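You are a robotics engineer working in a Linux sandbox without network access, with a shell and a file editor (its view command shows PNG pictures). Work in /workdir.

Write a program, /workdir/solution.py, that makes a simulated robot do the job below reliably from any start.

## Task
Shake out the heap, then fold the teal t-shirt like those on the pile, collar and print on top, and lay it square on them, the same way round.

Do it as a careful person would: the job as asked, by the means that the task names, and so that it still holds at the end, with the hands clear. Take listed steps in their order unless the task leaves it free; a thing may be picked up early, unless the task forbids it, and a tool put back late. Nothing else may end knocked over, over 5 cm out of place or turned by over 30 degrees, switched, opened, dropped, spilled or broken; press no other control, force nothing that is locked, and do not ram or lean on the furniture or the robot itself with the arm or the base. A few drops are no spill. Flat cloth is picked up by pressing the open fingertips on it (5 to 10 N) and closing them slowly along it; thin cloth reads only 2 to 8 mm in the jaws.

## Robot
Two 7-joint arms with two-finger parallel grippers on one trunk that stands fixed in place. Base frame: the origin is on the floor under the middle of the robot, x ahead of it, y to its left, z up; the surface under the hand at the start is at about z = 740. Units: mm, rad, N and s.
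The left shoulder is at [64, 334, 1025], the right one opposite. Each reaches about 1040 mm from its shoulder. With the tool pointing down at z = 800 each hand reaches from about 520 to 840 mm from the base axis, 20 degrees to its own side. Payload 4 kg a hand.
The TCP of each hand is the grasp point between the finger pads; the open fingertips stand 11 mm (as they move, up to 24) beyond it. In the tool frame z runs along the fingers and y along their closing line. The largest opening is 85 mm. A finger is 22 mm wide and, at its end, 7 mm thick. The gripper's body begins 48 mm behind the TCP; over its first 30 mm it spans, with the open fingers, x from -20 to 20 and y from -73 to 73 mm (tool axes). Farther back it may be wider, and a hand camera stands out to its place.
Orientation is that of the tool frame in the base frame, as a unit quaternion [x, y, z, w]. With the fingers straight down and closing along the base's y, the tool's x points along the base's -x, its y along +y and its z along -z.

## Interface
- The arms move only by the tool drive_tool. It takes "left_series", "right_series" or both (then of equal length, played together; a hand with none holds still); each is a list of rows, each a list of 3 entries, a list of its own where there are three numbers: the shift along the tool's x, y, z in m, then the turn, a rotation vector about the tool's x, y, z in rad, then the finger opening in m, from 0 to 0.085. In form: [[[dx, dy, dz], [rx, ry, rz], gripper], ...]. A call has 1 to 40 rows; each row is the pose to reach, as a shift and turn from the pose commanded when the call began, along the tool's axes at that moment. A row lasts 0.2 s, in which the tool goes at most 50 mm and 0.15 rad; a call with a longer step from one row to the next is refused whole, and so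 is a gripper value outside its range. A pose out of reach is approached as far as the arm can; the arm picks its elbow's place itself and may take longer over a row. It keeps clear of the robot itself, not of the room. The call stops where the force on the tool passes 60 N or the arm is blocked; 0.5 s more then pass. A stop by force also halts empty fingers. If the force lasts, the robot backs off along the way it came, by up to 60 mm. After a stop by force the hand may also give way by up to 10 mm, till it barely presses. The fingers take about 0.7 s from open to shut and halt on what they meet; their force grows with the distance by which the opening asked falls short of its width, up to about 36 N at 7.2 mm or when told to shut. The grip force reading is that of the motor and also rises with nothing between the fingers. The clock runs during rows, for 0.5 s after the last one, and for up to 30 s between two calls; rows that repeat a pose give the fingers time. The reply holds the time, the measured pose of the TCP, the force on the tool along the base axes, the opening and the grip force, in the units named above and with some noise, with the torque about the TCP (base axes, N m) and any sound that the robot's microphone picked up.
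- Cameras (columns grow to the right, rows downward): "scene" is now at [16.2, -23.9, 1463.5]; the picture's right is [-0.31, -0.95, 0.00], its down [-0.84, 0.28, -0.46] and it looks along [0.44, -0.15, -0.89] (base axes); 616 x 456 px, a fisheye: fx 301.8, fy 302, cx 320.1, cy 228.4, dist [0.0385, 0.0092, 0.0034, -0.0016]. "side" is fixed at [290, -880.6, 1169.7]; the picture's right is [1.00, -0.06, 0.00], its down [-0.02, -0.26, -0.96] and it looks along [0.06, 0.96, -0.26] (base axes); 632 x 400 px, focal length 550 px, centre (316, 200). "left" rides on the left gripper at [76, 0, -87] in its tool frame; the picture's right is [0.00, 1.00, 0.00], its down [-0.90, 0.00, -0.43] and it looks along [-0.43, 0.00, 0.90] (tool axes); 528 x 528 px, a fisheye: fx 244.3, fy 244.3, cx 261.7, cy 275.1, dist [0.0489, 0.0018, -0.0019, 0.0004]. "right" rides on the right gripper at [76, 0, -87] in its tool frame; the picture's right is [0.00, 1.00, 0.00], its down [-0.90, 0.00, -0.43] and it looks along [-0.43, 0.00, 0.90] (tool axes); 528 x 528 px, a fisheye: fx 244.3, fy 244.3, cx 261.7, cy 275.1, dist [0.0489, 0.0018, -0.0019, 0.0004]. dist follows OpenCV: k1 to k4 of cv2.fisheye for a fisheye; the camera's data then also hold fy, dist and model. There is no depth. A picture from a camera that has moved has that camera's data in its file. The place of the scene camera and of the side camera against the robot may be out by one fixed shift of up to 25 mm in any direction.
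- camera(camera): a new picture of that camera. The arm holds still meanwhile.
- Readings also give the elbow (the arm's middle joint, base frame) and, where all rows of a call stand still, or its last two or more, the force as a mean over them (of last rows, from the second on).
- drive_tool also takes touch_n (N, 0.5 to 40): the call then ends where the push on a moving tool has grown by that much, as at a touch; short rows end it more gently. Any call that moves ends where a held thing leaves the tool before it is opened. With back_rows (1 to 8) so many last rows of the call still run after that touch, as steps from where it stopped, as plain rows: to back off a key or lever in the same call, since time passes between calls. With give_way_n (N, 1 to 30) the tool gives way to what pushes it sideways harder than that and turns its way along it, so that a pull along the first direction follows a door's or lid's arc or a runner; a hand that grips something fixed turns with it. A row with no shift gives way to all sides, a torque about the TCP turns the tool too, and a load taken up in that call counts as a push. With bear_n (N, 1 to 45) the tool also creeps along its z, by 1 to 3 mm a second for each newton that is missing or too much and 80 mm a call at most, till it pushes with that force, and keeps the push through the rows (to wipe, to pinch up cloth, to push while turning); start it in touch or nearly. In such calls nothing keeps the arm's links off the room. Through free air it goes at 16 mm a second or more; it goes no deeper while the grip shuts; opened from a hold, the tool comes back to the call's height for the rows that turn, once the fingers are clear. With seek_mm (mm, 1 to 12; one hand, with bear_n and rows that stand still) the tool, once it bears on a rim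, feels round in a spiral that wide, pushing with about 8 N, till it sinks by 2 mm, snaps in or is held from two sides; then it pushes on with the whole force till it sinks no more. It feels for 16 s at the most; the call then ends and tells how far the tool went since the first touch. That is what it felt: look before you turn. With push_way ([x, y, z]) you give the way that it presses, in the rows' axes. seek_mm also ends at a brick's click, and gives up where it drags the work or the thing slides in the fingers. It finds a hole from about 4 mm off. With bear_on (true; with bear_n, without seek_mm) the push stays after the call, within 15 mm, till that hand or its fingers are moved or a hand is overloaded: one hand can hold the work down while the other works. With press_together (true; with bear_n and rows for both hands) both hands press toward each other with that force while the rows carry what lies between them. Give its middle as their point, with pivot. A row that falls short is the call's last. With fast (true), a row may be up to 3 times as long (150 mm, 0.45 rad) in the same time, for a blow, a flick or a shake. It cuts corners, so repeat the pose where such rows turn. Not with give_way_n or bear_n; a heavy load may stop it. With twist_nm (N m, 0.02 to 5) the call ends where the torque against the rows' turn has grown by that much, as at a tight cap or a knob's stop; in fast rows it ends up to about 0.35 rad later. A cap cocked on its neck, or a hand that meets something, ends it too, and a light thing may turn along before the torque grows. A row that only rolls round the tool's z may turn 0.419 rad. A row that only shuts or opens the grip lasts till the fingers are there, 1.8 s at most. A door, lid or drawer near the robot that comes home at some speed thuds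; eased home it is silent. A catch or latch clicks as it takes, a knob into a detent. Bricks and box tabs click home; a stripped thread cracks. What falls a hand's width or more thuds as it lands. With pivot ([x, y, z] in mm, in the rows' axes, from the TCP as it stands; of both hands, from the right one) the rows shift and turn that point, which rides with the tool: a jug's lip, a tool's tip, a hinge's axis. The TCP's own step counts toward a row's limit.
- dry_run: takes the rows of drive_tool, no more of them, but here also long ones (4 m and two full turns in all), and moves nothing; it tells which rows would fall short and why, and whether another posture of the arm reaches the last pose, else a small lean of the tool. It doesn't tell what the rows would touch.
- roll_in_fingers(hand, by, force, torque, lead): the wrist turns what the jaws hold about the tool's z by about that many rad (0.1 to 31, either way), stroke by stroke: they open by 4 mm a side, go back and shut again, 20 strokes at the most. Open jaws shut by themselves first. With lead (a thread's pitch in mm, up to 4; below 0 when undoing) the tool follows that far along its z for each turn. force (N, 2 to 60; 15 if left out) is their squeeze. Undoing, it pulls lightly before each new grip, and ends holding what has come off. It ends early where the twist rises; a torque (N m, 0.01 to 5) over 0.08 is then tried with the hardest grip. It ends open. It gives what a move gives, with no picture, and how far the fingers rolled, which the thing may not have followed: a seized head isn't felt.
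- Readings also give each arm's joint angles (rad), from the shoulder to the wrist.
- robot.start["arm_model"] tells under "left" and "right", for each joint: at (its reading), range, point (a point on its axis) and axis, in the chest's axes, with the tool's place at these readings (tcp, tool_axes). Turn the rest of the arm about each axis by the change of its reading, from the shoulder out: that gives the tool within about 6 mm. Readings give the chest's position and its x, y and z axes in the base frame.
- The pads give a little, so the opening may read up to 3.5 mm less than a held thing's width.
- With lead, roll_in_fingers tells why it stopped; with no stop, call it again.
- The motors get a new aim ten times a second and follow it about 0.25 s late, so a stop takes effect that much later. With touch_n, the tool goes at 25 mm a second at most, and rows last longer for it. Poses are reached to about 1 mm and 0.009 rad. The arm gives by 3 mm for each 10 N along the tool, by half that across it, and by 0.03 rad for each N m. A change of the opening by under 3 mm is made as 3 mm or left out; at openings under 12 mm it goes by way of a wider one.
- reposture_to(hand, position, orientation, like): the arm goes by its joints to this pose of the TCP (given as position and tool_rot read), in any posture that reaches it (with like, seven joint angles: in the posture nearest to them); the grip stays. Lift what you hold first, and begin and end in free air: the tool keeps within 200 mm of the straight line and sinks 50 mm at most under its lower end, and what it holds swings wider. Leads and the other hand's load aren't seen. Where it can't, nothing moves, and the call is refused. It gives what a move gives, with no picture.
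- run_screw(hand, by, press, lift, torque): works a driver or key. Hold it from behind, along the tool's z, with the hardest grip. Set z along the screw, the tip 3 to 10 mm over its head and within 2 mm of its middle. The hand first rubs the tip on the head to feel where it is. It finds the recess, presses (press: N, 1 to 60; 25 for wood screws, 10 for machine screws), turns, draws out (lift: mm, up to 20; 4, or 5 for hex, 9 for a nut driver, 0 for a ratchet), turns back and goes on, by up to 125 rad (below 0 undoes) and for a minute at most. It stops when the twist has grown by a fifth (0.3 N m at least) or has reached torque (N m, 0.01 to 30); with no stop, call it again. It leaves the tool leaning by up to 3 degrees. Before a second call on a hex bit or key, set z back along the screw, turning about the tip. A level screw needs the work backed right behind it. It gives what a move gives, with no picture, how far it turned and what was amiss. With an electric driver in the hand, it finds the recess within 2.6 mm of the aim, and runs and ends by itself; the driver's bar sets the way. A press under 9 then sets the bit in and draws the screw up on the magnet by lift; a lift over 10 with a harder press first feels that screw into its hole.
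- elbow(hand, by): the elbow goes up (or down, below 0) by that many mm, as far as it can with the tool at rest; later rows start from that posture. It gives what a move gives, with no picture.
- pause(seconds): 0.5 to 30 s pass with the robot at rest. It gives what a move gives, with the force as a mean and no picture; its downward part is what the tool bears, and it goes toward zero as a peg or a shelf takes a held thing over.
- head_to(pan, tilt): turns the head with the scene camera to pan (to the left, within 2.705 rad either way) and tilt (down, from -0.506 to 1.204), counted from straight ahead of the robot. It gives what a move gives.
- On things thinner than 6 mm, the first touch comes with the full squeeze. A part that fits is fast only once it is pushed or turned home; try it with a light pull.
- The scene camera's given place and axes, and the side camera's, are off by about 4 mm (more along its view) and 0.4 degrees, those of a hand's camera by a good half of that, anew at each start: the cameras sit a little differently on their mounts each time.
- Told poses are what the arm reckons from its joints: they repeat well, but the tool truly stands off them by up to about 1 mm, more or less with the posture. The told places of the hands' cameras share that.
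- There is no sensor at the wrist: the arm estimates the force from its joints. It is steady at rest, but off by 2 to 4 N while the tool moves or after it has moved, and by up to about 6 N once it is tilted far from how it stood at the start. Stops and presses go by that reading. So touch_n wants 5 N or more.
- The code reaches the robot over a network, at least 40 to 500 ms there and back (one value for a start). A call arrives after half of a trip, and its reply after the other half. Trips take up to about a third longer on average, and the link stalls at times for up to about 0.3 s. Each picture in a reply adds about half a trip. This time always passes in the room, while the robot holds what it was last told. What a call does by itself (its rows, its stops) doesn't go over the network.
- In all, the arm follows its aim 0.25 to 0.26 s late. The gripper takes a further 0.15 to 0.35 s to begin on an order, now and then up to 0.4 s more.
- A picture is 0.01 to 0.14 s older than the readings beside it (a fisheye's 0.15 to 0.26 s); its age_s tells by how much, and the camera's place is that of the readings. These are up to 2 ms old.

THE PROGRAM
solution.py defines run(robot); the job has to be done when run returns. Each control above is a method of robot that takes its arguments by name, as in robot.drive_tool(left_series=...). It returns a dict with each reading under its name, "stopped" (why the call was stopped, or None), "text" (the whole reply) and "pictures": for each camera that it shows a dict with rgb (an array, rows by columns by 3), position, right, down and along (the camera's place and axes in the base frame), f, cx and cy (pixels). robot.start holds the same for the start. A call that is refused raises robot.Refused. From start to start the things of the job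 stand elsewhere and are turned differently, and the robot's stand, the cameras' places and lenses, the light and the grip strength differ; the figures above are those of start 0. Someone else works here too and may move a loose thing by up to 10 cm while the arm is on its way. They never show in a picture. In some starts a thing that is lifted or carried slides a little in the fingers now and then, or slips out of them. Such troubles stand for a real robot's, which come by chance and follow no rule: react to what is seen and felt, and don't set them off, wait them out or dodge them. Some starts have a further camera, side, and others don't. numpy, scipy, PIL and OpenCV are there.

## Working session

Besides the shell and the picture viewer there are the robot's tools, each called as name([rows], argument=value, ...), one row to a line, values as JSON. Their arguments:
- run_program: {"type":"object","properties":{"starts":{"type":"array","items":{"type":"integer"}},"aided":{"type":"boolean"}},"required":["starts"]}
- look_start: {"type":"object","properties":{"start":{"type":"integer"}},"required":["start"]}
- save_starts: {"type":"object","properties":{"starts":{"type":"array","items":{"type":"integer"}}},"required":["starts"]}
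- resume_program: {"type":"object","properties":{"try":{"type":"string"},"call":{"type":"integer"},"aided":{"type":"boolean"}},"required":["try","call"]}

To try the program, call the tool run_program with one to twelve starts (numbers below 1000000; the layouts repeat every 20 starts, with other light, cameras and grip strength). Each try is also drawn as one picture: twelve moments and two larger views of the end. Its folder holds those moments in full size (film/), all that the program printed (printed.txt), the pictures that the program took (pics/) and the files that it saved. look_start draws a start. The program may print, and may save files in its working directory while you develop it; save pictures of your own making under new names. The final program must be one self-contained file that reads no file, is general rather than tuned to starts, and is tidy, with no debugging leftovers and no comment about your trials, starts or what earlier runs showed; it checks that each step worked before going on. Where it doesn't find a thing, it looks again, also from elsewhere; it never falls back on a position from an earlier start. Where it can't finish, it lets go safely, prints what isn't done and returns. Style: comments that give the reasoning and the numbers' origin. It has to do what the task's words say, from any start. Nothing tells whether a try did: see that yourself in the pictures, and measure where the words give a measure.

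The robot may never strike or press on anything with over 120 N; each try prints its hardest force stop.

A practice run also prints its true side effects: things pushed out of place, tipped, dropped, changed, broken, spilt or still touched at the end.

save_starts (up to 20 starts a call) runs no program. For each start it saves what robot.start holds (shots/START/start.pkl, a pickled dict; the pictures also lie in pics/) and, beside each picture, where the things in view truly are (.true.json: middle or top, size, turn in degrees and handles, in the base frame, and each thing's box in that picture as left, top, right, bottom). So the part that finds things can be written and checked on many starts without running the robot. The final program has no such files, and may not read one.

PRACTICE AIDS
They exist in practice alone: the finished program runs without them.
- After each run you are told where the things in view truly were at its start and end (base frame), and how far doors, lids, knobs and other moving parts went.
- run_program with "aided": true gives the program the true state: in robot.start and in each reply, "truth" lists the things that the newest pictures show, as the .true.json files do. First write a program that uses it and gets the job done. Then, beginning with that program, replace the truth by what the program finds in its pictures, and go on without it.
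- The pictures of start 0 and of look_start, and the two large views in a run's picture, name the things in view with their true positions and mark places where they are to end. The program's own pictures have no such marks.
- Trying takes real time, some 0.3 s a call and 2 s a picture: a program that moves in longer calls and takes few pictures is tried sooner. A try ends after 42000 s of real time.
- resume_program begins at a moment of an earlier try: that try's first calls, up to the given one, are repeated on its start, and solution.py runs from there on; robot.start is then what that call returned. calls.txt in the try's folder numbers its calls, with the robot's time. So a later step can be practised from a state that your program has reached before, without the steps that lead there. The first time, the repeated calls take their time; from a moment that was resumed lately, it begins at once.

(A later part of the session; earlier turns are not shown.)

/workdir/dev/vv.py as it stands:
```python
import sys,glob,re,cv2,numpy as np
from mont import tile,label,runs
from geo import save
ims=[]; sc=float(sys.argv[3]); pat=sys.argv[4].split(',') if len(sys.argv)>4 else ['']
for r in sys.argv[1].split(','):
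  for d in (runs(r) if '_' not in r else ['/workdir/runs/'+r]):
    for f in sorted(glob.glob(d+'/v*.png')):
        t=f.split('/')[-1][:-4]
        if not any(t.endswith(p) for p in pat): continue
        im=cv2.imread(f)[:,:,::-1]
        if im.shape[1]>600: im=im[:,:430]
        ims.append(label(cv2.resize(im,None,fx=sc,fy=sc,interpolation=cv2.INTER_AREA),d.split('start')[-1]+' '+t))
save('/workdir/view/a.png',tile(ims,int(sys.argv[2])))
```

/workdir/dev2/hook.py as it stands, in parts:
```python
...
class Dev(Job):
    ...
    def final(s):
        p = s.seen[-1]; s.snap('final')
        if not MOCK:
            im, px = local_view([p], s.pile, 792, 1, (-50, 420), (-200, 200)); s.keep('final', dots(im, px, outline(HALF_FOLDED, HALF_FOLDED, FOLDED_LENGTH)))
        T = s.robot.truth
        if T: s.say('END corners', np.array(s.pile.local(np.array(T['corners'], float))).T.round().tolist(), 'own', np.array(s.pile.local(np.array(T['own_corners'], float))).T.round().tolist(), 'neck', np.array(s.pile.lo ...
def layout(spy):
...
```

View /workdir/view/a.png

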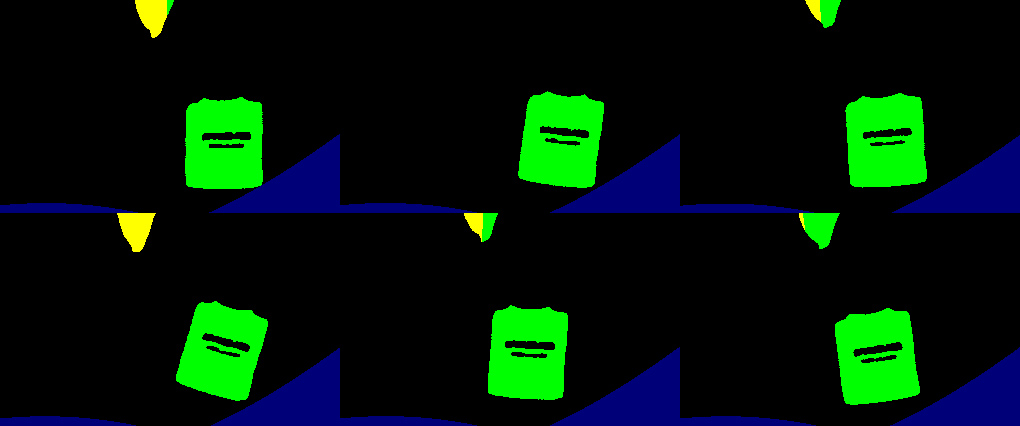

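run_program(starts=[31,26,33,34,35,36,37,39,20,23,32,38], aided=true)

```text
start 31: the program ran to its end; ended at 557 s after 253 calls; force stops 0; side effects: none; picture: runs/012_start31/film.png
truly, at the start (base frame, mm): teal t-shirt middle [393.0, -157.0, 784.0], its own corners (two of the hem, then the upper outer ends) [[487.0, -149.0, 744.0], [383.0, -176.0, 742.0], [474.0, -32.0, 752.0], [462.0, -217.0, 741.0]], the middle of its top edge [284.0, -126.0, 745.0], 12% lying open; folded teal t-shirt middle [439.0, -627.0, 769.0], turned -105.0 degrees; folded teal t-shirt middle [450.0, -624.0, 749.0], turned -107.0 degrees
truly, at the end (base frame, mm): teal t-shirt middle [420.0, -620.0, 794.0], its own corners (two of the hem, then the upper outer ends) [[569.0, -589.0, 798.0], [520.0, -695.0, 798.0], [505.0, -661.0, 807.0], [525.0, -630.0, 798.0]], the middle of its top edge [588.0, -674.0, 781.0], 28% lying open; folded teal t-shirt middle [439.0, -627.0, 769.0], turned -105.0 degrees; folded teal t-shirt middle [450.0, -624.0, 749.0], turned -107.0 degrees
truly, parts that move: second light switch rocker turns from -7 (shut) to 7 (open) degrees: 7 at the start, 7 to 7 on the way, 7 at the end; light switch rocker turns from -7 (shut) to 7 (open) degrees: 7 at the start, 7 to 7 on the way, 7 at the end; door lever turns from 0 (shut) to 40 (open) degrees: -0 at the start, -0 to -0 on the way, -0 at the end

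start 26: the program ran to its end; ended at 394 s after 202 calls; force stops 0; side effects: none; picture: runs/012_start26/film.png
truly, at the start (base frame, mm): teal t-shirt middle [393.0, -157.0, 784.0], its own corners (two of the hem, then the upper outer ends) [[487.0, -149.0, 744.0], [383.0, -176.0, 742.0], [474.0, -32.0, 752.0], [462.0, -217.0, 741.0]], the middle of its top edge [284.0, -126.0, 745.0], 12% lying open; folded teal t-shirt middle [408.0, -532.0, 769.0], turned -86.0 degrees; folded teal t-shirt middle [421.0, -525.0, 749.0], turned -87.0 degrees
truly, at the end (base frame, mm): teal t-shirt middle [708.0, -32.0, 749.0], its own corners (two of the hem, then the upper outer ends) [[793.0, -414.0, 767.0], [690.0, -30.0, 757.0], [502.0, 146.0, 742.0], [608.0, 44.0, 758.0]], the middle of its top edge [768.0, 192.0, 692.0], 36% lying open; second light switch rocker middle [986.0, -13.0, 1193.0], turned to 7.0 degrees (shut -7.0, open 7.0); light switch rocker middle [986.0, 14.0, 1193.0], turned to 7.0 degrees (shut -7.0, open 7.0)
truly, parts that move: second light switch rocker turns from -7 (shut) to 7 (open) degrees: 7 at the start, 7 to 7 on the way, 7 at the end; light switch rocker turns from -7 (shut) to 7 (open) degrees: 7 at the start, 7 to 7 on the way, 7 at the end; door lever turns from 0 (shut) to 40 (open) degrees: -0 at the start, -0 to -0 on the way, -0 at the end
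trouble a call was refused: row 1 steps farther than a row can; nothing moved

start 33: the program ran to its end; ended at 585 s after 274 calls; force stops 0; side effects: none; picture: runs/012_start33/film.png
truly, at the start (base frame, mm): teal t-shirt middle [393.0, -157.0, 784.0], its own corners (two of the hem, then the upper outer ends) [[487.0, -149.0, 744.0], [383.0, -176.0, 742.0], [474.0, -32.0, 752.0], [462.0, -217.0, 741.0]], the middle of its top edge [284.0, -126.0, 745.0], 12% lying open; folded teal t-shirt middle [420.0, -507.0, 769.0], turned -82.0 degrees; folded teal t-shirt middle [431.0, -495.0, 749.0], turned -83.0 degrees
truly, at the end (base frame, mm): teal t-shirt middle [402.0, -504.0, 794.0], its own corners (two of the hem, then the upper outer ends) [[531.0, -423.0, 788.0], [512.0, -550.0, 781.0], [500.0, -506.0, 800.0], [492.0, -503.0, 788.0]], the middle of its top edge [581.0, -476.0, 781.0], 30% lying open; folded teal t-shirt middle [419.0, -507.0, 769.0], turned -82.0 degrees; folded teal t-shirt middle [431.0, -495.0, 749.0], turned -83.0 degrees
truly, parts that move: light switch rocker turns from -7 (shut) to 7 (open) degrees: 7 at the start, 7 to 7 on the way, 7 at the end; second light switch rocker turns from -7 (shut) to 7 (open) degrees: 7 at the start, 7 to 7 on the way, 7 at the end; door lever turns from 0 (shut) to 40 (open) degrees: -0 at the start, -0 to -0 on the way, -0 at the end

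start 34: the program ran to its end; ended at 397 s after 171 calls; force stops 0; side effects: fair tee is still touched; picture: runs/012_start34/film.png
truly, at the start (base frame, mm): teal t-shirt middle [393.0, -157.0, 784.0], its own corners (two of the hem, then the upper outer ends) [[487.0, -149.0, 744.0], [383.0, -176.0, 742.0], [474.0, -32.0, 752.0], [462.0, -217.0, 741.0]], the middle of its top edge [284.0, -126.0, 745.0], 12% lying open; folded teal t-shirt middle [441.0, -590.0, 769.0], turned -85.0 degrees; folded teal t-shirt middle [453.0, -582.0, 749.0], turned -86.0 degrees
truly, at the end (base frame, mm): teal t-shirt middle [623.0, -198.0, 1398.0], its own corners (two of the hem, then the upper outer ends) [[585.0, -193.0, 1802.0], [634.0, -265.0, 1462.0], [679.0, -163.0, 1088.0], [605.0, -255.0, 1267.0]], the middle of its top edge [571.0, -227.0, 1142.0], 5% lying open; second light switch rocker middle [986.0, -13.0, 1193.0], turned to 7.0 degrees (shut -7.0, open 7.0); light switch rocker middle [986.0, 14.0, 1193.0], turned to 7.0 degrees (shut -7.0, open 7.0)
truly, parts that move: light switch rocker turns from -7 (shut) to 7 (open) degrees: 7 at the start, 7 to 7 on the way, 7 at the end; second light switch rocker turns from -7 (shut) to 7 (open) degrees: 7 at the start, 7 to 7 on the way, 7 at the end; door lever turns from 0 (shut) to 40 (open) degrees: -0 at the start, -0 to -0 on the way, -0 at the end
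trouble the left hand is empty

start 35: the program ran to its end; ended at 359 s after 171 calls; force stops 0; side effects: fair tee is still touched; picture: runs/012_start35/film.png
truly, at the start (base frame, mm): teal t-shirt middle [393.0, -157.0, 784.0], its own corners (two of the hem, then the upper outer ends) [[487.0, -149.0, 744.0], [383.0, -176.0, 742.0], [474.0, -32.0, 752.0], [462.0, -217.0, 741.0]], the middle of its top edge [284.0, -126.0, 745.0], 12% lying open; folded teal t-shirt middle [403.0, -558.0, 769.0], turned -91.0 degrees; folded teal t-shirt middle [417.0, -558.0, 749.0], turned -92.0 degrees
truly, at the end (base frame, mm): teal t-shirt middle [622.0, -191.0, 1422.0], its own corners (two of the hem, then the upper outer ends) [[572.0, -206.0, 1784.0], [667.0, -184.0, 1490.0], [662.0, -162.0, 1132.0], [657.0, -273.0, 1280.0]], the middle of its top edge [608.0, -181.0, 1182.0], 7% lying open; second light switch rocker middle [986.0, -13.0, 1193.0], turned to 7.0 degrees (shut -7.0, open 7.0); light switch rocker middle [986.0, 14.0, 1193.0], turned to 7.0 degrees (shut -7.0, open 7.0)
truly, parts that move: light switch rocker turns from -7 (shut) to 7 (open) degrees: 7 at the start, 7 to 7 on the way, 7 at the end; second light switch rocker turns from -7 (shut) to 7 (open) degrees: 7 at the start, 7 to 7 on the way, 7 at the end; door lever turns from 0 (shut) to 40 (open) degrees: -0 at the start, -0 to -0 on the way, -0 at the end
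trouble the left hand is empty

start 36: the program ran to its end; ended at 572 s after 251 calls; force stops 0; side effects: none; picture: runs/012_start36/film.png
truly, at the start (base frame, mm): teal t-shirt middle [393.0, -157.0, 784.0], its own corners (two of the hem, then the upper outer ends) [[487.0, -149.0, 744.0], [383.0, -176.0, 742.0], [474.0, -32.0, 752.0], [462.0, -217.0, 741.0]], the middle of its top edge [284.0, -126.0, 745.0], 12% lying open; folded teal t-shirt middle [427.0, -560.0, 769.0], turned -83.0 degrees; folded teal t-shirt middle [439.0, -548.0, 749.0], turned -84.0 degrees
truly, at the end (base frame, mm): teal t-shirt middle [408.0, -557.0, 793.0], its own corners (two of the hem, then the upper outer ends) [[546.0, -417.0, 783.0], [525.0, -585.0, 794.0], [492.0, -559.0, 796.0], [495.0, -547.0, 799.0]], the middle of its top edge [585.0, -542.0, 781.0], 28% lying open; folded teal t-shirt middle [427.0, -560.0, 769.0], turned -83.0 degrees; folded teal t-shirt middle [439.0, -548.0, 749.0], turned -84.0 degrees
truly, parts that move: light switch rocker turns from -7 (shut) to 7 (open) degrees: 7 at the start, 7 to 7 on the way, 7 at the end; second light switch rocker turns from -7 (shut) to 7 (open) degrees: 7 at the start, 7 to 7 on the way, 7 at the end; door lever turns from 0 (shut) to 40 (open) degrees: -0 at the start, -0 to -0 on the way, -0 at the end

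start 37: the program ran to its end; ended at 578 s after 283 calls; force stops 0; side effects: none; picture: runs/012_start37/film.png
truly, at the start (base frame, mm): teal t-shirt middle [377.0, -113.0, 784.0], its own corners (two of the hem, then the upper outer ends) [[283.0, -121.0, 744.0], [387.0, -94.0, 742.0], [296.0, -238.0, 752.0], [308.0, -53.0, 741.0]], the middle of its top edge [486.0, -144.0, 745.0], 12% lying open; folded teal t-shirt middle [412.0, -510.0, 769.0], turned -85.0 degrees; folded teal t-shirt middle [424.0, -502.0, 749.0], turned -87.0 degrees
truly, at the end (base frame, mm): teal t-shirt middle [595.0, -99.0, 746.0], its own corners (two of the hem, then the upper outer ends) [[249.0, -335.0, 754.0], [262.0, 112.0, 744.0], [697.0, 178.0, 743.0], [765.0, -337.0, 741.0]], the middle of its top edge [898.0, -93.0, 742.0], 88% lying open; second light switch rocker middle [986.0, -13.0, 1193.0], turned to 7.0 degrees (shut -7.0, open 7.0); light switch rocker middle [986.0, 14.0, 1193.0], turned to 7.0 degrees (shut -7.0, open 7.0)
truly, parts that move: light switch rocker turns from -7 (shut) to 7 (open) degrees: 7 at the start, 7 to 7 on the way, 7 at the end; second light switch rocker turns from -7 (shut) to 7 (open) degrees: 7 at the start, 7 to 7 on the way, 7 at the end; door lever turns from 0 (shut) to 40 (open) degrees: -0 at the start, -0 to -0 on the way, -0 at the end
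trouble the shirt lies face down

start 39: the program ran to its end; ended at 587 s after 271 calls; force stops 0; side effects: fair tee is still touched; picture: runs/012_start39/film.png
truly, at the start (base frame, mm): teal t-shirt middle [393.0, -157.0, 784.0], its own corners (two of the hem, then the upper outer ends) [[487.0, -149.0, 744.0], [383.0, -176.0, 742.0], [474.0, -32.0, 752.0], [462.0, -217.0, 741.0]], the middle of its top edge [284.0, -126.0, 745.0], 12% lying open; folded teal t-shirt middle [420.0, -560.0, 769.0], turned -99.0 degrees; folded teal t-shirt middle [433.0, -563.0, 749.0], turned -101.0 degrees
truly, at the end (base frame, mm): teal t-shirt middle [618.0, -196.0, 1408.0], its own corners (two of the hem, then the upper outer ends) [[605.0, -192.0, 1776.0], [554.0, -150.0, 1405.0], [604.0, -264.0, 1081.0], [581.0, -124.0, 1307.0]], the middle of its top edge [546.0, -204.0, 1166.0], 6% lying open; second light switch rocker middle [986.0, -13.0, 1193.0], turned to 7.0 degrees (shut -7.0, open 7.0); light switch rocker middle [986.0, 14.0, 1193.0], turned to 7.0 degrees (shut -7.0, open 7.0)
truly, parts that move: light switch rocker turns from -7 (shut) to 7 (open) degrees: 7 at the start, 7 to 7 on the way, 7 at the end; second light switch rocker turns from -7 (shut) to 7 (open) degrees: 7 at the start, 7 to 7 on the way, 7 at the end; door lever turns from 0 (shut) to 40 (open) degrees: -0 at the start, -0 to -0 on the way, -0 at the end
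trouble the left hand is empty

start 20: the program ran to its end; ended at 572 s after 253 calls; force stops 0; side effects: none; picture: runs/012_start20/film.png
truly, at the start (base frame, mm): teal t-shirt middle [393.0, -157.0, 784.0], its own corners (two of the hem, then the upper outer ends) [[487.0, -149.0, 744.0], [383.0, -176.0, 742.0], [474.0, -32.0, 752.0], [462.0, -217.0, 741.0]], the middle of its top edge [284.0, -126.0, 745.0], 12% lying open; folded teal t-shirt middle [406.0, -610.0, 769.0], turned -89.0 degrees; folded teal t-shirt middle [420.0, -606.0, 749.0], turned -90.0 degrees
truly, at the end (base frame, mm): teal t-shirt middle [534.0, -162.0, 746.0], its own corners (two of the hem, then the upper outer ends) [[294.0, 115.0, 747.0], [586.0, 161.0, 742.0], [894.0, -193.0, 743.0], [269.0, -338.0, 769.0]], the middle of its top edge [602.0, -424.0, 742.0], 80% lying open; second light switch rocker middle [986.0, -13.0, 1193.0], turned to 7.0 degrees (shut -7.0, open 7.0); light switch rocker middle [986.0, 14.0, 1193.0], turned to 7.0 degrees (shut -7.0, open 7.0)
truly, parts that move: light switch rocker turns from -7 (shut) to 7 (open) degrees: 7 at the start, 7 to 7 on the way, 7 at the end; second light switch rocker turns from -7 (shut) to 7 (open) degrees: 7 at the start, 7 to 7 on the way, 7 at the end; door lever turns from 0 (shut) to 40 (open) degrees: -0 at the start, -0 to -0 on the way, -0 at the end
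trouble the shirt does not lie flat

start 23: the program ran to its end; ended at 647 s after 284 calls; force stops 0; side effects: none; picture: runs/012_start23/film.png
truly, at the start (base frame, mm): teal t-shirt middle [377.0, -112.0, 784.0], its own corners (two of the hem, then the upper outer ends) [[283.0, -120.0, 744.0], [387.0, -94.0, 742.0], [297.0, -238.0, 752.0], [308.0, -53.0, 741.0]], the middle of its top edge [486.0, -144.0, 745.0], 12% lying open; folded teal t-shirt middle [421.0, -587.0, 769.0], turned -96.0 degrees; folded teal t-shirt middle [435.0, -593.0, 749.0], turned -98.0 degrees
truly, at the end (base frame, mm): teal t-shirt middle [598.0, -125.0, 746.0], its own corners (two of the hem, then the upper outer ends) [[255.0, -369.0, 745.0], [261.0, 112.0, 742.0], [763.0, 103.0, 741.0], [751.0, -385.0, 744.0]], the middle of its top edge [902.0, -127.0, 742.0], 90% lying open; second light switch rocker middle [986.0, -13.0, 1193.0], turned to 7.0 degrees (shut -7.0, open 7.0); light switch rocker middle [986.0, 14.0, 1193.0], turned to 7.0 degrees (shut -7.0, open 7.0)
truly, parts that move: light switch rocker turns from -7 (shut) to 7 (open) degrees: 7 at the start, 7 to 7 on the way, 7 at the end; second light switch rocker turns from -7 (shut) to 7 (open) degrees: 7 at the start, 7 to 7 on the way, 7 at the end; door lever turns from 0 (shut) to 40 (open) degrees: -0 at the start, -0 to -0 on the way, -0 at the end
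trouble the shirt lies face down

start 32: the program ran to its end; ended at 570 s after 251 calls; force stops 0; side effects: none; picture: runs/012_start32/film.png
truly, at the start (base frame, mm): teal t-shirt middle [393.0, -157.0, 784.0], its own corners (two of the hem, then the upper outer ends) [[487.0, -149.0, 744.0], [383.0, -176.0, 742.0], [474.0, -32.0, 752.0], [462.0, -217.0, 741.0]], the middle of its top edge [284.0, -126.0, 745.0], 12% lying open; folded teal t-shirt middle [419.0, -476.0, 769.0], turned -93.0 degrees; folded teal t-shirt middle [433.0, -478.0, 749.0], turned -94.0 degrees
truly, at the end (base frame, mm): teal t-shirt middle [405.0, -475.0, 793.0], its own corners (two of the hem, then the upper outer ends) [[564.0, -374.0, 782.0], [519.0, -536.0, 798.0], [503.0, -492.0, 798.0], [495.0, -465.0, 798.0]], the middle of its top edge [582.0, -493.0, 781.0], 29% lying open; folded teal t-shirt middle [419.0, -476.0, 769.0], turned -93.0 degrees; folded teal t-shirt middle [433.0, -478.0, 749.0], turned -94.0 degrees
truly, parts that move: second light switch rocker turns from -7 (shut) to 7 (open) degrees: 7 at the start, 7 to 7 on the way, 7 at the end; light switch rocker turns from -7 (shut) to 7 (open) degrees: 7 at the start, 7 to 7 on the way, 7 at the end; door lever turns from 0 (shut) to 40 (open) degrees: -0 at the start, -0 to -0 on the way, -0 at the end

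start 38: the program ran to its end; ended at 522 s after 248 calls; force stops 0; side effects: none; picture: runs/012_start38/film.png
truly, at the start (base frame, mm): teal t-shirt middle [393.0, -157.0, 784.0], its own corners (two of the hem, then the upper outer ends) [[487.0, -149.0, 744.0], [383.0, -176.0, 742.0], [474.0, -32.0, 752.0], [462.0, -217.0, 741.0]], the middle of its top edge [284.0, -126.0, 745.0], 12% lying open; folded teal t-shirt middle [410.0, -636.0, 769.0], turned -83.0 degrees; folded teal t-shirt middle [422.0, -625.0, 749.0], turned -84.0 degrees
truly, at the end (base frame, mm): teal t-shirt middle [720.0, -97.0, 748.0], its own corners (two of the hem, then the upper outer ends) [[804.0, -489.0, 774.0], [512.0, -331.0, 751.0], [636.0, 182.0, 693.0], [532.0, -79.0, 742.0]], the middle of its top edge [821.0, 171.0, 741.0], 44% lying open
truly, parts that move: light switch rocker turns from -7 (shut) to 7 (open) degrees: 7 at the start, 7 to 7 on the way, 7 at the end; second light switch rocker turns from -7 (shut) to 7 (open) degrees: 7 at the start, 7 to 7 on the way, 7 at the end; door lever turns from 0 (shut) to 40 (open) degrees: -0 at the start, -0 to -0 on the way, -0 at the end
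trouble a call was refused: row 1 steps farther than a row can; nothing moved
```

```bash
cd /workdir/dev; python3 vv.py 012 8 0.52 _final; for d in $(ls -d /workdir/runs/012_*); do echo "== ${d##*start}"; grep -h -E "variant|END|TROUBLE|VERDICT|SPAN" $d/log.txt | sed -E 's/\.0//g; s/variant [0-9]+//; s/the (right|left) hand/\1/; s/END corners/\n   END/; s/, /,/g' | cut -c1-150 | tr '\n' ';' | sed 's/; *   END/\n   END/g'; echo; done
```

```text
== 20
 (136,35,25,25,1);SPAN 736;VERDICT the folded shirt is too wide for the pile;
   END [[354,124],[353,-133],[41,-166],[50,162]] own [[72,91],[85,-70],[105,12],[135,25]] neck [23.2 -5.3] top 823 0.3; (136,55,0,0,0);TROUBLE forced 233.2;SPAN 700;TROUBLE left is empty 360.4;SPAN 672;TROUBLE final the shirt does not lie flat;
== 23
 (139,65,10,10,1);SPAN 673;VERDICT None;
   END [[362,-137],[24,-145],[46,156],[344,133]] own [[55,48],[80,-46],[95,4],[109,-8]] neck [17.9 -5.7] top 825 0.29; (136,45,10,10,1);TROUBLE forced 242;SPAN 658;TROUBLE right has the hem,not a sleeve 353.5;SPAN 641;TROUBLE right is empty 442.9;SPAN 683;TROUBLE right has the hem,not a sleeve 507.7;SPAN 660;TROUBLE final the shirt lies face down;
== 26
 (136,55,0,0,0);SPAN 728;VERDICT the folded shirt is too wide for the pile;
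   END [[356,129],[365,-134],[43,-169],[47,156]] own [[63,110],[83,-70],[109,-14],[115,-6]] neck [ 18.5 -12.5] top 820 0.3; (133,45,0,0,0);TROUBLE forced 214.5;SPAN 681;TROUBLE the hem does not lie open 341.8;TROUBLE the right arm fell short 364.4;TROUBLE the right arm fell short 383.6;TROUBLE a call was refused: row 1 steps farther than a row can; nothing moved 386.9;TROUBLE a call was refused: row 1 steps farther than a row can; nothing moved 390.6;TROUBLE a call was refused: row 1 steps farther than a row can; nothing moved 394.1;TROUBLE final a call was refused: row 1 steps farther than a row can; nothing moved;
== 31
 (136,55,0,0,1);SPAN 733;VERDICT the folded shirt is too wide for the pile;
   END [[354,-128],[32,-165],[49,154],[353,116]] own [[52,80],[64,-51],[94,-4],[102,27]] neck [ 14.3 -18.8] top 823 0.3; (136,55,10,10,0);TROUBLE forced 222.7;SPAN 664;TROUBLE right has the hem,not a sleeve 333.6;SPAN 655;VERDICT None;
   END [[359,-135],[35,-139],[47,149],[349,122]] own [[62,69],[82,-47],[105,-18],[94,17]] neck [21.6 -8.4] top 822 0.28;
== 32
 (133,55,10,20,1);SPAN 733;VERDICT None;
   END [[354,-132],[28,-139],[36,136],[356,116]] own [[43,84],[91,-33],[103,17],[98,18]] neck [19.7 -5.9] top 821 0.28; (136,65,0,0,1);TROUBLE forced 232.5;SPAN 652;TROUBLE right has the hem,not a sleeve 337.6;SPAN 689;VERDICT None;
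   END [[356,-137],[32,-153],[49,153],[353,121]] own [[44,109],[80,-56],[98,-12],[108,14]] neck [19.5 -9.3] top 824 0.29;
== 33
 (136,45,10,10,1);SPAN 732;VERDICT the folded shirt is too wide for the pile;
   END [[355,128],[363,-133],[42,-165],[36,148]] own [[53,95],[79,-68],[81,-2],[114,16]] neck [20.9 13.5] top 818 0.3; (139,55,20,20,0);TROUBLE forced 214.9;SPAN 692;TROUBLE left is empty 343.4;SPAN 707;VERDICT None;
   END [[348,134],[354,-140],[26,-132],[49,170]] own [[60,69],[97,-54],[102,-9],[110,-5]] neck [17.7  9.4] top 821 0.3;
== 34
 (136,65,0,0,1);SPAN 733;VERDICT None;
   END [[347,121],[352,-134],[36,-150],[40,144]] own [[43,100],[94,-68],[90,10],[105,-8]] neck [25.  -9.4] top 820 0.28; (136,35,25,25,1);TROUBLE forced 236.9;TROUBLE left is empty 336.6;TROUBLE left is empty 364.9;TROUBLE left is empty 396.3;TROUBLE final left is empty;
== 35
 (136,45,20,20,1);SPAN 726;VERDICT None;
   END [[354,114],[352,-144],[21,-149],[38,128]] own [[84,110],[84,-48],[105,5],[111,36]] neck [ 17.9 -15.1] top 822 0.29; (139,65,10,10,1);TROUBLE forced 215;TROUBLE left is empty 303;TROUBLE left is empty 330.8;TROUBLE left is empty 359;TROUBLE final left is empty;
== 36
 (136,55,10,10,0);SPAN 735;VERDICT None;
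   END [[356,121],[353,-132],[36,-153],[55,153]] own [[48,56],[92,-49],[94,-3],[120,-13]] neck [21.7  2.4] top 818 0.29; (133,55,10,20,1);TROUBLE forced 232;SPAN 676;TROUBLE right has the hem,not a sleeve 340;SPAN 670;VERDICT None;
   END [[344,128],[354,-136],[22,-135],[40,152]] own [[45,126],[87,-38],[116,-8],[112,3]] neck [21.9 -3.1] top 822 0.28;
== 37
 (133,45,0,0,0);SPAN 676;VERDICT the folded shirt is too wide for the pile;
   END [[361,122],[366,-125],[50,-161],[50,154]] own [[56,98],[76,-64],[92,2],[116,21]] neck [23.1  0.6] top 818 0.3; (136,45,10,25,0);TROUBLE forced 214.9;SPAN 708;TROUBLE right has the hem,not a sleeve 313.7;SPAN 685;TROUBLE right is empty 398.4;SPAN 712;TROUBLE right has the hem,not a sleeve 455.8;SPAN 694;TROUBLE final the shirt lies face down;
== 38
 (136,45,10,25,0);SPAN 729;VERDICT None;
   END [[352,124],[358,-136],[19,-141],[37,137]] own [[74,83],[94,-44],[116,-8],[102,35]] neck [19.1 -6.5] top 816 0.3; (136,45,20,20,1);TROUBLE forced 226.9;SPAN 694;TROUBLE right has the hem,not a sleeve 334.9;SPAN 618;TROUBLE the shirt is not held by opposite corners 393.1;SPAN 674;TROUBLE the hem does not lie open 491.4;TROUBLE the right arm fell short 509.9;TROUBLE a call was refused: row 1 steps farther than a row can; nothing moved 514.3;TROUBLE a call was refused: row 1 steps farther than a row can; nothing moved 518.1;TROUBLE a call was refused: row 1 steps farther than a row can; nothing moved 521.9;TROUBLE final a call was refused: row 1 steps farther than a row can; nothing moved;
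== 39
 (139,55,20,20,0);SPAN 731;VERDICT None;
   END [[353,-139],[18,-136],[41,161],[352,131]] own [[67,79],[77,-49],[93,-15],[94,19]] neck [10.9  3.5] top 822 0.3; (136,55,0,0,1);TROUBLE forced 225.2;SPAN 668;TROUBLE right has the hem,not a sleeve 326;SPAN 647;TROUBLE the hem does not lie open 423.3;TROUBLE left is empty 523.2;TROUBLE left is empty 556;TROUBLE final left is empty;
```

View /workdir/view/a.png

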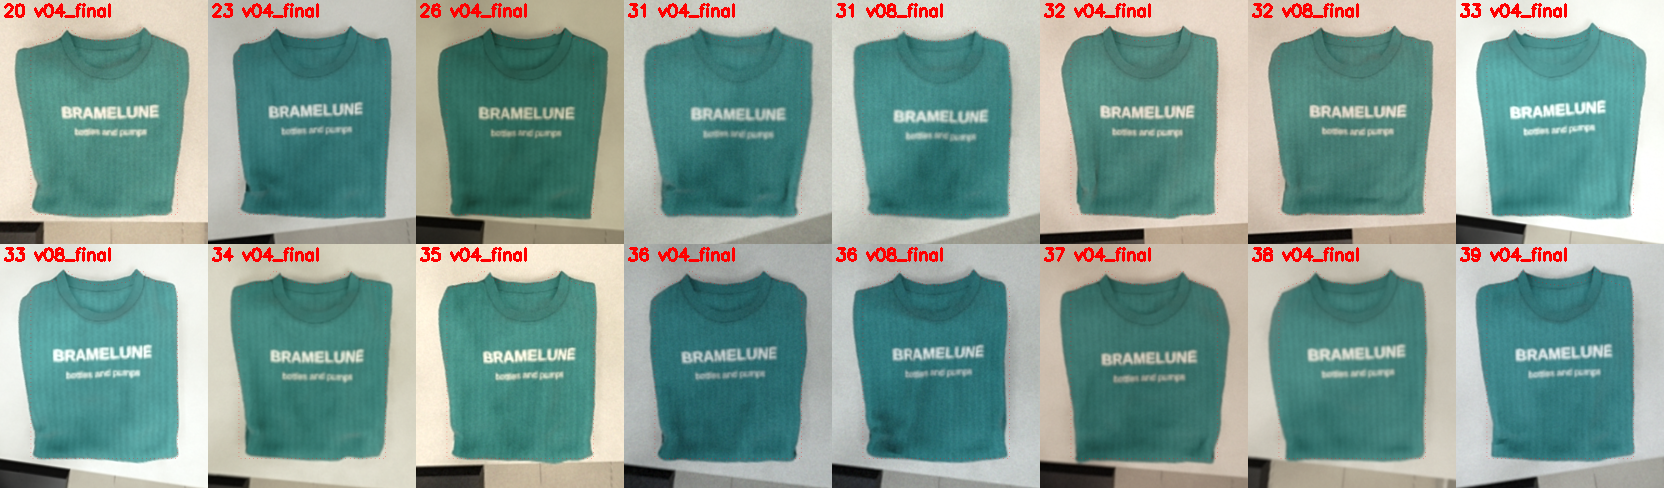

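```bash
cd /workdir/dev2 && ls -la && cat build.sh && cat vision.py
```

```text
total 108
drwxr-xr-x 3 agent agent  4096 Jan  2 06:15 .
drwxr-xr-x 9 agent agent  4096 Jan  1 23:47 ..
-rw-r--r-- 1 agent agent    87 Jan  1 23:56 build.sh
-rw-r--r-- 1 agent agent   720 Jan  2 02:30 exp.py
-rw-r--r-- 1 agent agent  5981 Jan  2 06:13 hook.py
-rw-r--r-- 1 agent agent 24325 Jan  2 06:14 job.py
-rw-r--r-- 1 agent agent  1988 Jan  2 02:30 mk.py
-rw-r--r-- 1 agent agent 11297 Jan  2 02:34 motion.py
drwxr-xr-x 2 agent agent  4096 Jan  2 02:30 old10
-rw-r--r-- 1 agent agent  1476 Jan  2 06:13 replay.py
-rw-r--r-- 1 agent agent  1613 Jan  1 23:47 t1.py
-rw-r--r-- 1 agent agent  1095 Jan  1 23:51 t2.py
-rw-r--r-- 1 agent agent  1057 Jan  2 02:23 t3.py
-rw-r--r-- 1 agent agent  1317 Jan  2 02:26 t4.py
-rw-r--r-- 1 agent agent   665 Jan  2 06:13 t5.py
-rw-r--r-- 1 agent agent   623 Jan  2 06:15 t6.py
-rw-r--r-- 1 agent agent 10434 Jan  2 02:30 vision.py
cd /workdir/dev2; cat vision.py motion.py job.py hook.py exp.py > /workdir/solution.py
from contextlib import suppress

import cv2
import numpy as np
from scipy import ndimage
from scipy.spatial.transform import Rotation

# ---------------------------------------------------------------- measures
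# Lengths are in mm and angles in degrees unless a name says otherwise.
TABLE = 740.0                    # height of the table top, from the task
TABLE_LEFT = 175.0               # its left edge, fixed against the robot
PILE_TOP = 779.0                 # two folded shirts of about 20 each

# The shirt, measured from above. t runs from the line through the two neck
# points down to the hem, s sideways from the middle of the collar.
LENGTH, HALF_BODY = 690.0, 238.0
FOLDED_LENGTH, HALF_FOLDED = 362.0, 141.0
SHOULDER = [(30, 0), (22, 45), (0, 72), (18, 88), (45, 160), (72, 205)]
SLEEVE = [(160, 355), (282, 288), (278, 238)]


class Trouble(Exception):
    """A step did not give what the next one needs."""


# ---------------------------------------------------------------- geometry
def unit(v):
    return np.asarray(v, float) / np.linalg.norm(v)


def heading(v):
    return np.degrees(np.arctan2(v[1], v[0]))


def towards(angle):
    return np.array([np.cos(np.radians(angle)), np.sin(np.radians(angle))])


def wrap(angle):
    return (angle + 180) % 360 - 180


class Frame:
    """Where a face-up shirt lies: the point between its neck points and the
    heading from hem to collar. s counts to the left of that heading."""

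    def __init__(self, origin, angle):
        self.origin, self.angle = np.array(origin, float), float(angle)
        self.up, self.left = towards(angle), towards(angle + 90)

    def at(self, t, s):
        return (self.origin - np.asarray(t, float)[..., None] * self.up
                + np.asarray(s, float)[..., None] * self.left)

    def local(self, points):
        d = np.asarray(points)[..., :2] - self.origin
        return -d @ self.up, d @ self.left


def outline(left=None, right=None, length=LENGTH):
    """The shirt's outline in (t, s); a side given a width is folded there."""
    def half(width):
        if width is None:
            return SHOULDER + SLEEVE + [(length, HALF_BODY)]
        t, s = zip(*SHOULDER)
        return ([p for p in SHOULDER if p[1] < width]
                + [(np.interp(width, s, t), width), (length, width)])
    return np.array(half(left) + [(t, -s) for t, s in half(right)[:0:-1]], float)


def rim(polygon, step=6):
    """Evenly spaced points on an outline, and the outward normal at each."""
    points, normals = [], []
    for a, b in zip(polygon, np.roll(polygon, -1, 0)):
        n = max(1, round(np.linalg.norm(b - a) / step))
        points.append(a + (b - a) * ((np.arange(n) + 0.5) / n)[:, None])
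        normals.append(np.tile(unit([a[1] - b[1], b[0] - a[0]]), (n, 1)))
    return np.vstack(points), np.vstack(normals)


# ------------------------------------------------------------------ vision
CELL = 2.0                       # maps of the table have cells of this size
CORNER = np.array([150.0, -1100.0])
GRID = np.stack(np.meshgrid(np.arange(CORNER[0], 1000, CELL),
                            np.arange(CORNER[1], 260, CELL), indexing='ij'), -1)


def project(picture, points):
    """Pixels of base-frame points in a fisheye picture (OpenCV's model)."""
    d = np.asarray(points, float) - picture['position']
    x, y, z = d @ picture['right'], d @ picture['down'], d @ picture['along']
    r = np.hypot(x, y)
    theta = np.arctan2(r, z)
    scale = theta * np.polyval([*picture['dist'][::-1], 1], theta ** 2) / np.maximum(r, 1e-9)
    return np.stack([picture['cx'] + picture['f'] * x * scale,
                     picture['cy'] + picture['fy'] * y * scale], -1).astype(np.float32)


def sample(image, pixels):
    return cv2.remap(image, pixels[..., 0], pixels[..., 1], cv2.INTER_LINEAR, borderValue=-1)


def tealness(picture):
    """+1 on the cloth, -1 elsewhere. Teal has far less red than green (0.3 and
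    more on this scale) whatever the brightness; the grey room, which is at 0,
    takes out the camera's colour cast."""
    rgb = cv2.GaussianBlur(picture['rgb'].astype(np.float32), (0, 0), 0.7)
    red, green = rgb[..., 0], rgb[..., 1]
    grey = (red > 70) & (green < 240) & (abs(green - red) < 0.2 * green)
    if grey.sum() > 500:
        red = red * np.median(green[grey] / red[grey])
    return np.clip(((green - red) / (green + red + 16) - 0.17) / 0.05, -1, 1)


def plan(pictures, z=TABLE + 4, pile=None):
    """Map of the plane at height z: +1 cloth, -1 bare, 0 not seen. Each cell
    comes from the steepest view. The pile, if given, counts as not seen."""
    points = np.dstack([GRID, np.full(GRID.shape[:2], z)])
    result = np.zeros(GRID.shape[:2], np.float32)
    best = np.zeros(GRID.shape[:2])
    for picture in pictures:
        pixels = project(picture, points)
        across, down = pixels[..., 0] - picture['cx'], pixels[..., 1] - picture['cy']
        rows, columns = picture['rgb'].shape[:2]
        rays = points - picture['position']
        steep = -rays[..., 2] / np.linalg.norm(rays, axis=2)
        if rows == columns:
            # A hand camera: its image circle, less the rows with the fingers.
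            steep *= (np.hypot(across, down) < 250) & (down < 38)
        else:
            steep *= (np.hypot(across, down) < 290) & (abs(down) < rows / 2 - 8)
        if pile is not None:
            # Its foot and its top; the lower shirt juts out at the collar.
            for height in (z, PILE_TOP):
                t, s = pile.local(picture['position']
                                  + rays * (height - picture['position'][2]) / rays[..., 2:])
                steep *= ~((t > -26) & (t < FOLDED_LENGTH + 8) & (abs(s) < HALF_FOLDED + 12))
        better = steep > best
        result[better] = sample(tealness(picture), pixels)[better]
        best[better] = steep[better]
    return result


def read(chart, points):
    return ndimage.map_coordinates(chart, np.moveaxis((points - CORNER) / CELL, -1, 0), order=1)


def disc(radius):
    n = 2 * round(radius / CELL) + 1
    return cv2.getStructuringElement(cv2.MORPH_ELLIPSE, (n, n))


def largest(mask):
    """The largest connected patch, with the print's holes filled."""
    labels, count = ndimage.label(mask)
    if count == 0:
        return mask
    return ndimage.binary_fill_holes(labels == 1 + np.bincount(labels[labels > 0] - 1).argmax())


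def cloth_in(chart):
    """The loose shirt in a map; opening by 4 drops slivers of the pile."""
    cloth = largest(cv2.morphologyEx((chart > 0).astype(np.uint8), cv2.MORPH_OPEN, disc(4)) > 0)
    if cloth.sum() * CELL ** 2 < 120 ** 2:
        raise Trouble('the shirt is not in view')
    return cloth


def fit(chart, points, normals, frame,
        stages=((20, 80, 16), (8, 18, 4), (3, 6, 1.2), (2, 2, 0.4))):
    """Lays an outline on a map, coarse to fine; a stage gives the blur and how
    far to shift and turn. The score is the mean step from cloth to bare across
    the outline: 1.3 for a perfect match, 0 for none."""
    middle = points.mean(0)
    for blur, shift, turn in stages:
        blurred = cv2.GaussianBlur(chart, (0, 0), blur / CELL)
        shifts = np.stack(np.meshgrid(*[np.linspace(-shift, shift, 11)] * 2), -1).reshape(-1, 1, 2)
        options = []
        for angle in frame.angle + np.linspace(-turn, turn, 9 if turn else 1):
            turned = Frame(Frame(frame.at(*middle), angle).at(*-middle), angle)
            scores = (read(blurred, turned.at(*(points - normals * blur).T) + shifts)
                      - read(blurred, turned.at(*(points + normals * blur).T) + shifts)).mean(1)
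            options.append((scores.max(), Frame(turned.origin + shifts[scores.argmax(), 0], angle)))
        score, frame = max(options, key=lambda option: option[0])
    return frame, score


def search_pile(chart):
    """The place in the whole map that is most like a folded shirt."""
    cloth = ndimage.binary_fill_holes(chart > 0)
    coarse = np.where(cloth, 1, -1).astype(np.float32)[::4, ::4]
    offsets = np.stack(np.meshgrid(*[np.arange(-36, 37) * 4 * CELL] * 2, indexing='ij'), -1)
    options = []
    for angle in range(-90, 90, 6):
        t, s = Frame([0, 0], angle).local(offsets)
        beyond = np.maximum(abs(t) - FOLDED_LENGTH / 2, abs(s) - HALF_FOLDED)
        kernel = np.where(beyond < 0, 1, np.where(beyond < 45, -1, 0)).astype(np.float32)
        scores = cv2.filter2D(coarse, -1, kernel / abs(kernel).sum(), borderType=cv2.BORDER_REPLICATE)
        options.append((scores.max(), GRID[::4, ::4].reshape(-1, 2)[scores.argmax()], angle))
    score, middle, angle = max(options, key=lambda option: option[0])
    if score < 0.5:
        raise Trouble('the pile is not in view')
    # The print, which makes holes in the teal, is on the collar's half.
    t, s = Frame(middle, angle).local(GRID[cloth & (chart < 0)])
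    t = t[(abs(t) < FOLDED_LENGTH / 2 - 20) & (abs(s) < HALF_FOLDED - 20)]
    if len(t) and np.median(t) > 0:
        angle = wrap(angle + 180)
    return Frame(middle + towards(angle) * FOLDED_LENGTH / 2, angle)


def corner_of(cloth, tip, inset=20):
    """Where to pinch a corner, and the direction in which it points."""
    points = GRID[cloth]
    outward = unit(tip - points[np.linalg.norm(points - tip, axis=1) < 60].mean(0))
    return tip - inset * outward, outward


def extreme(cloth, direction):
    points = GRID[cloth]
    reach = points @ unit(direction)
    return points[reach > reach.max() - 2].mean(0)


def loose_end(cloth):
    """The tip that sticks out farthest from the bulk, which is what a disc of
    70 (or less, in a thin bundle) can sweep."""
    depth = ndimage.distance_transform_edt(cloth) * CELL
    radius = min(70, 0.8 * depth.max())
    out = ndimage.distance_transform_edt(depth < radius) * cloth
    tip = GRID.reshape(-1, 2)[out.argmax()]
    return GRID[(out > out.max() - 2) & (np.linalg.norm(GRID - tip, axis=2) < 25)].mean(0)


def print_on(chart, frame):
    """The white print on the chest, as the t of its top, the s of its middle
    and its width; None if there is no such patch. It covers about 45 cm2."""
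    t, s = np.meshgrid(np.arange(110, 260, CELL), np.arange(-112, 113, CELL), indexing='ij')
    white = read(chart, frame.at(t, s)) < 0
    if not 1500 < white.sum() * CELL ** 2 < 9000:
        return None
    right, left = np.percentile(s[white], [2, 98])
    return np.percentile(t[white], 10), (left + right) / 2, left - right
```

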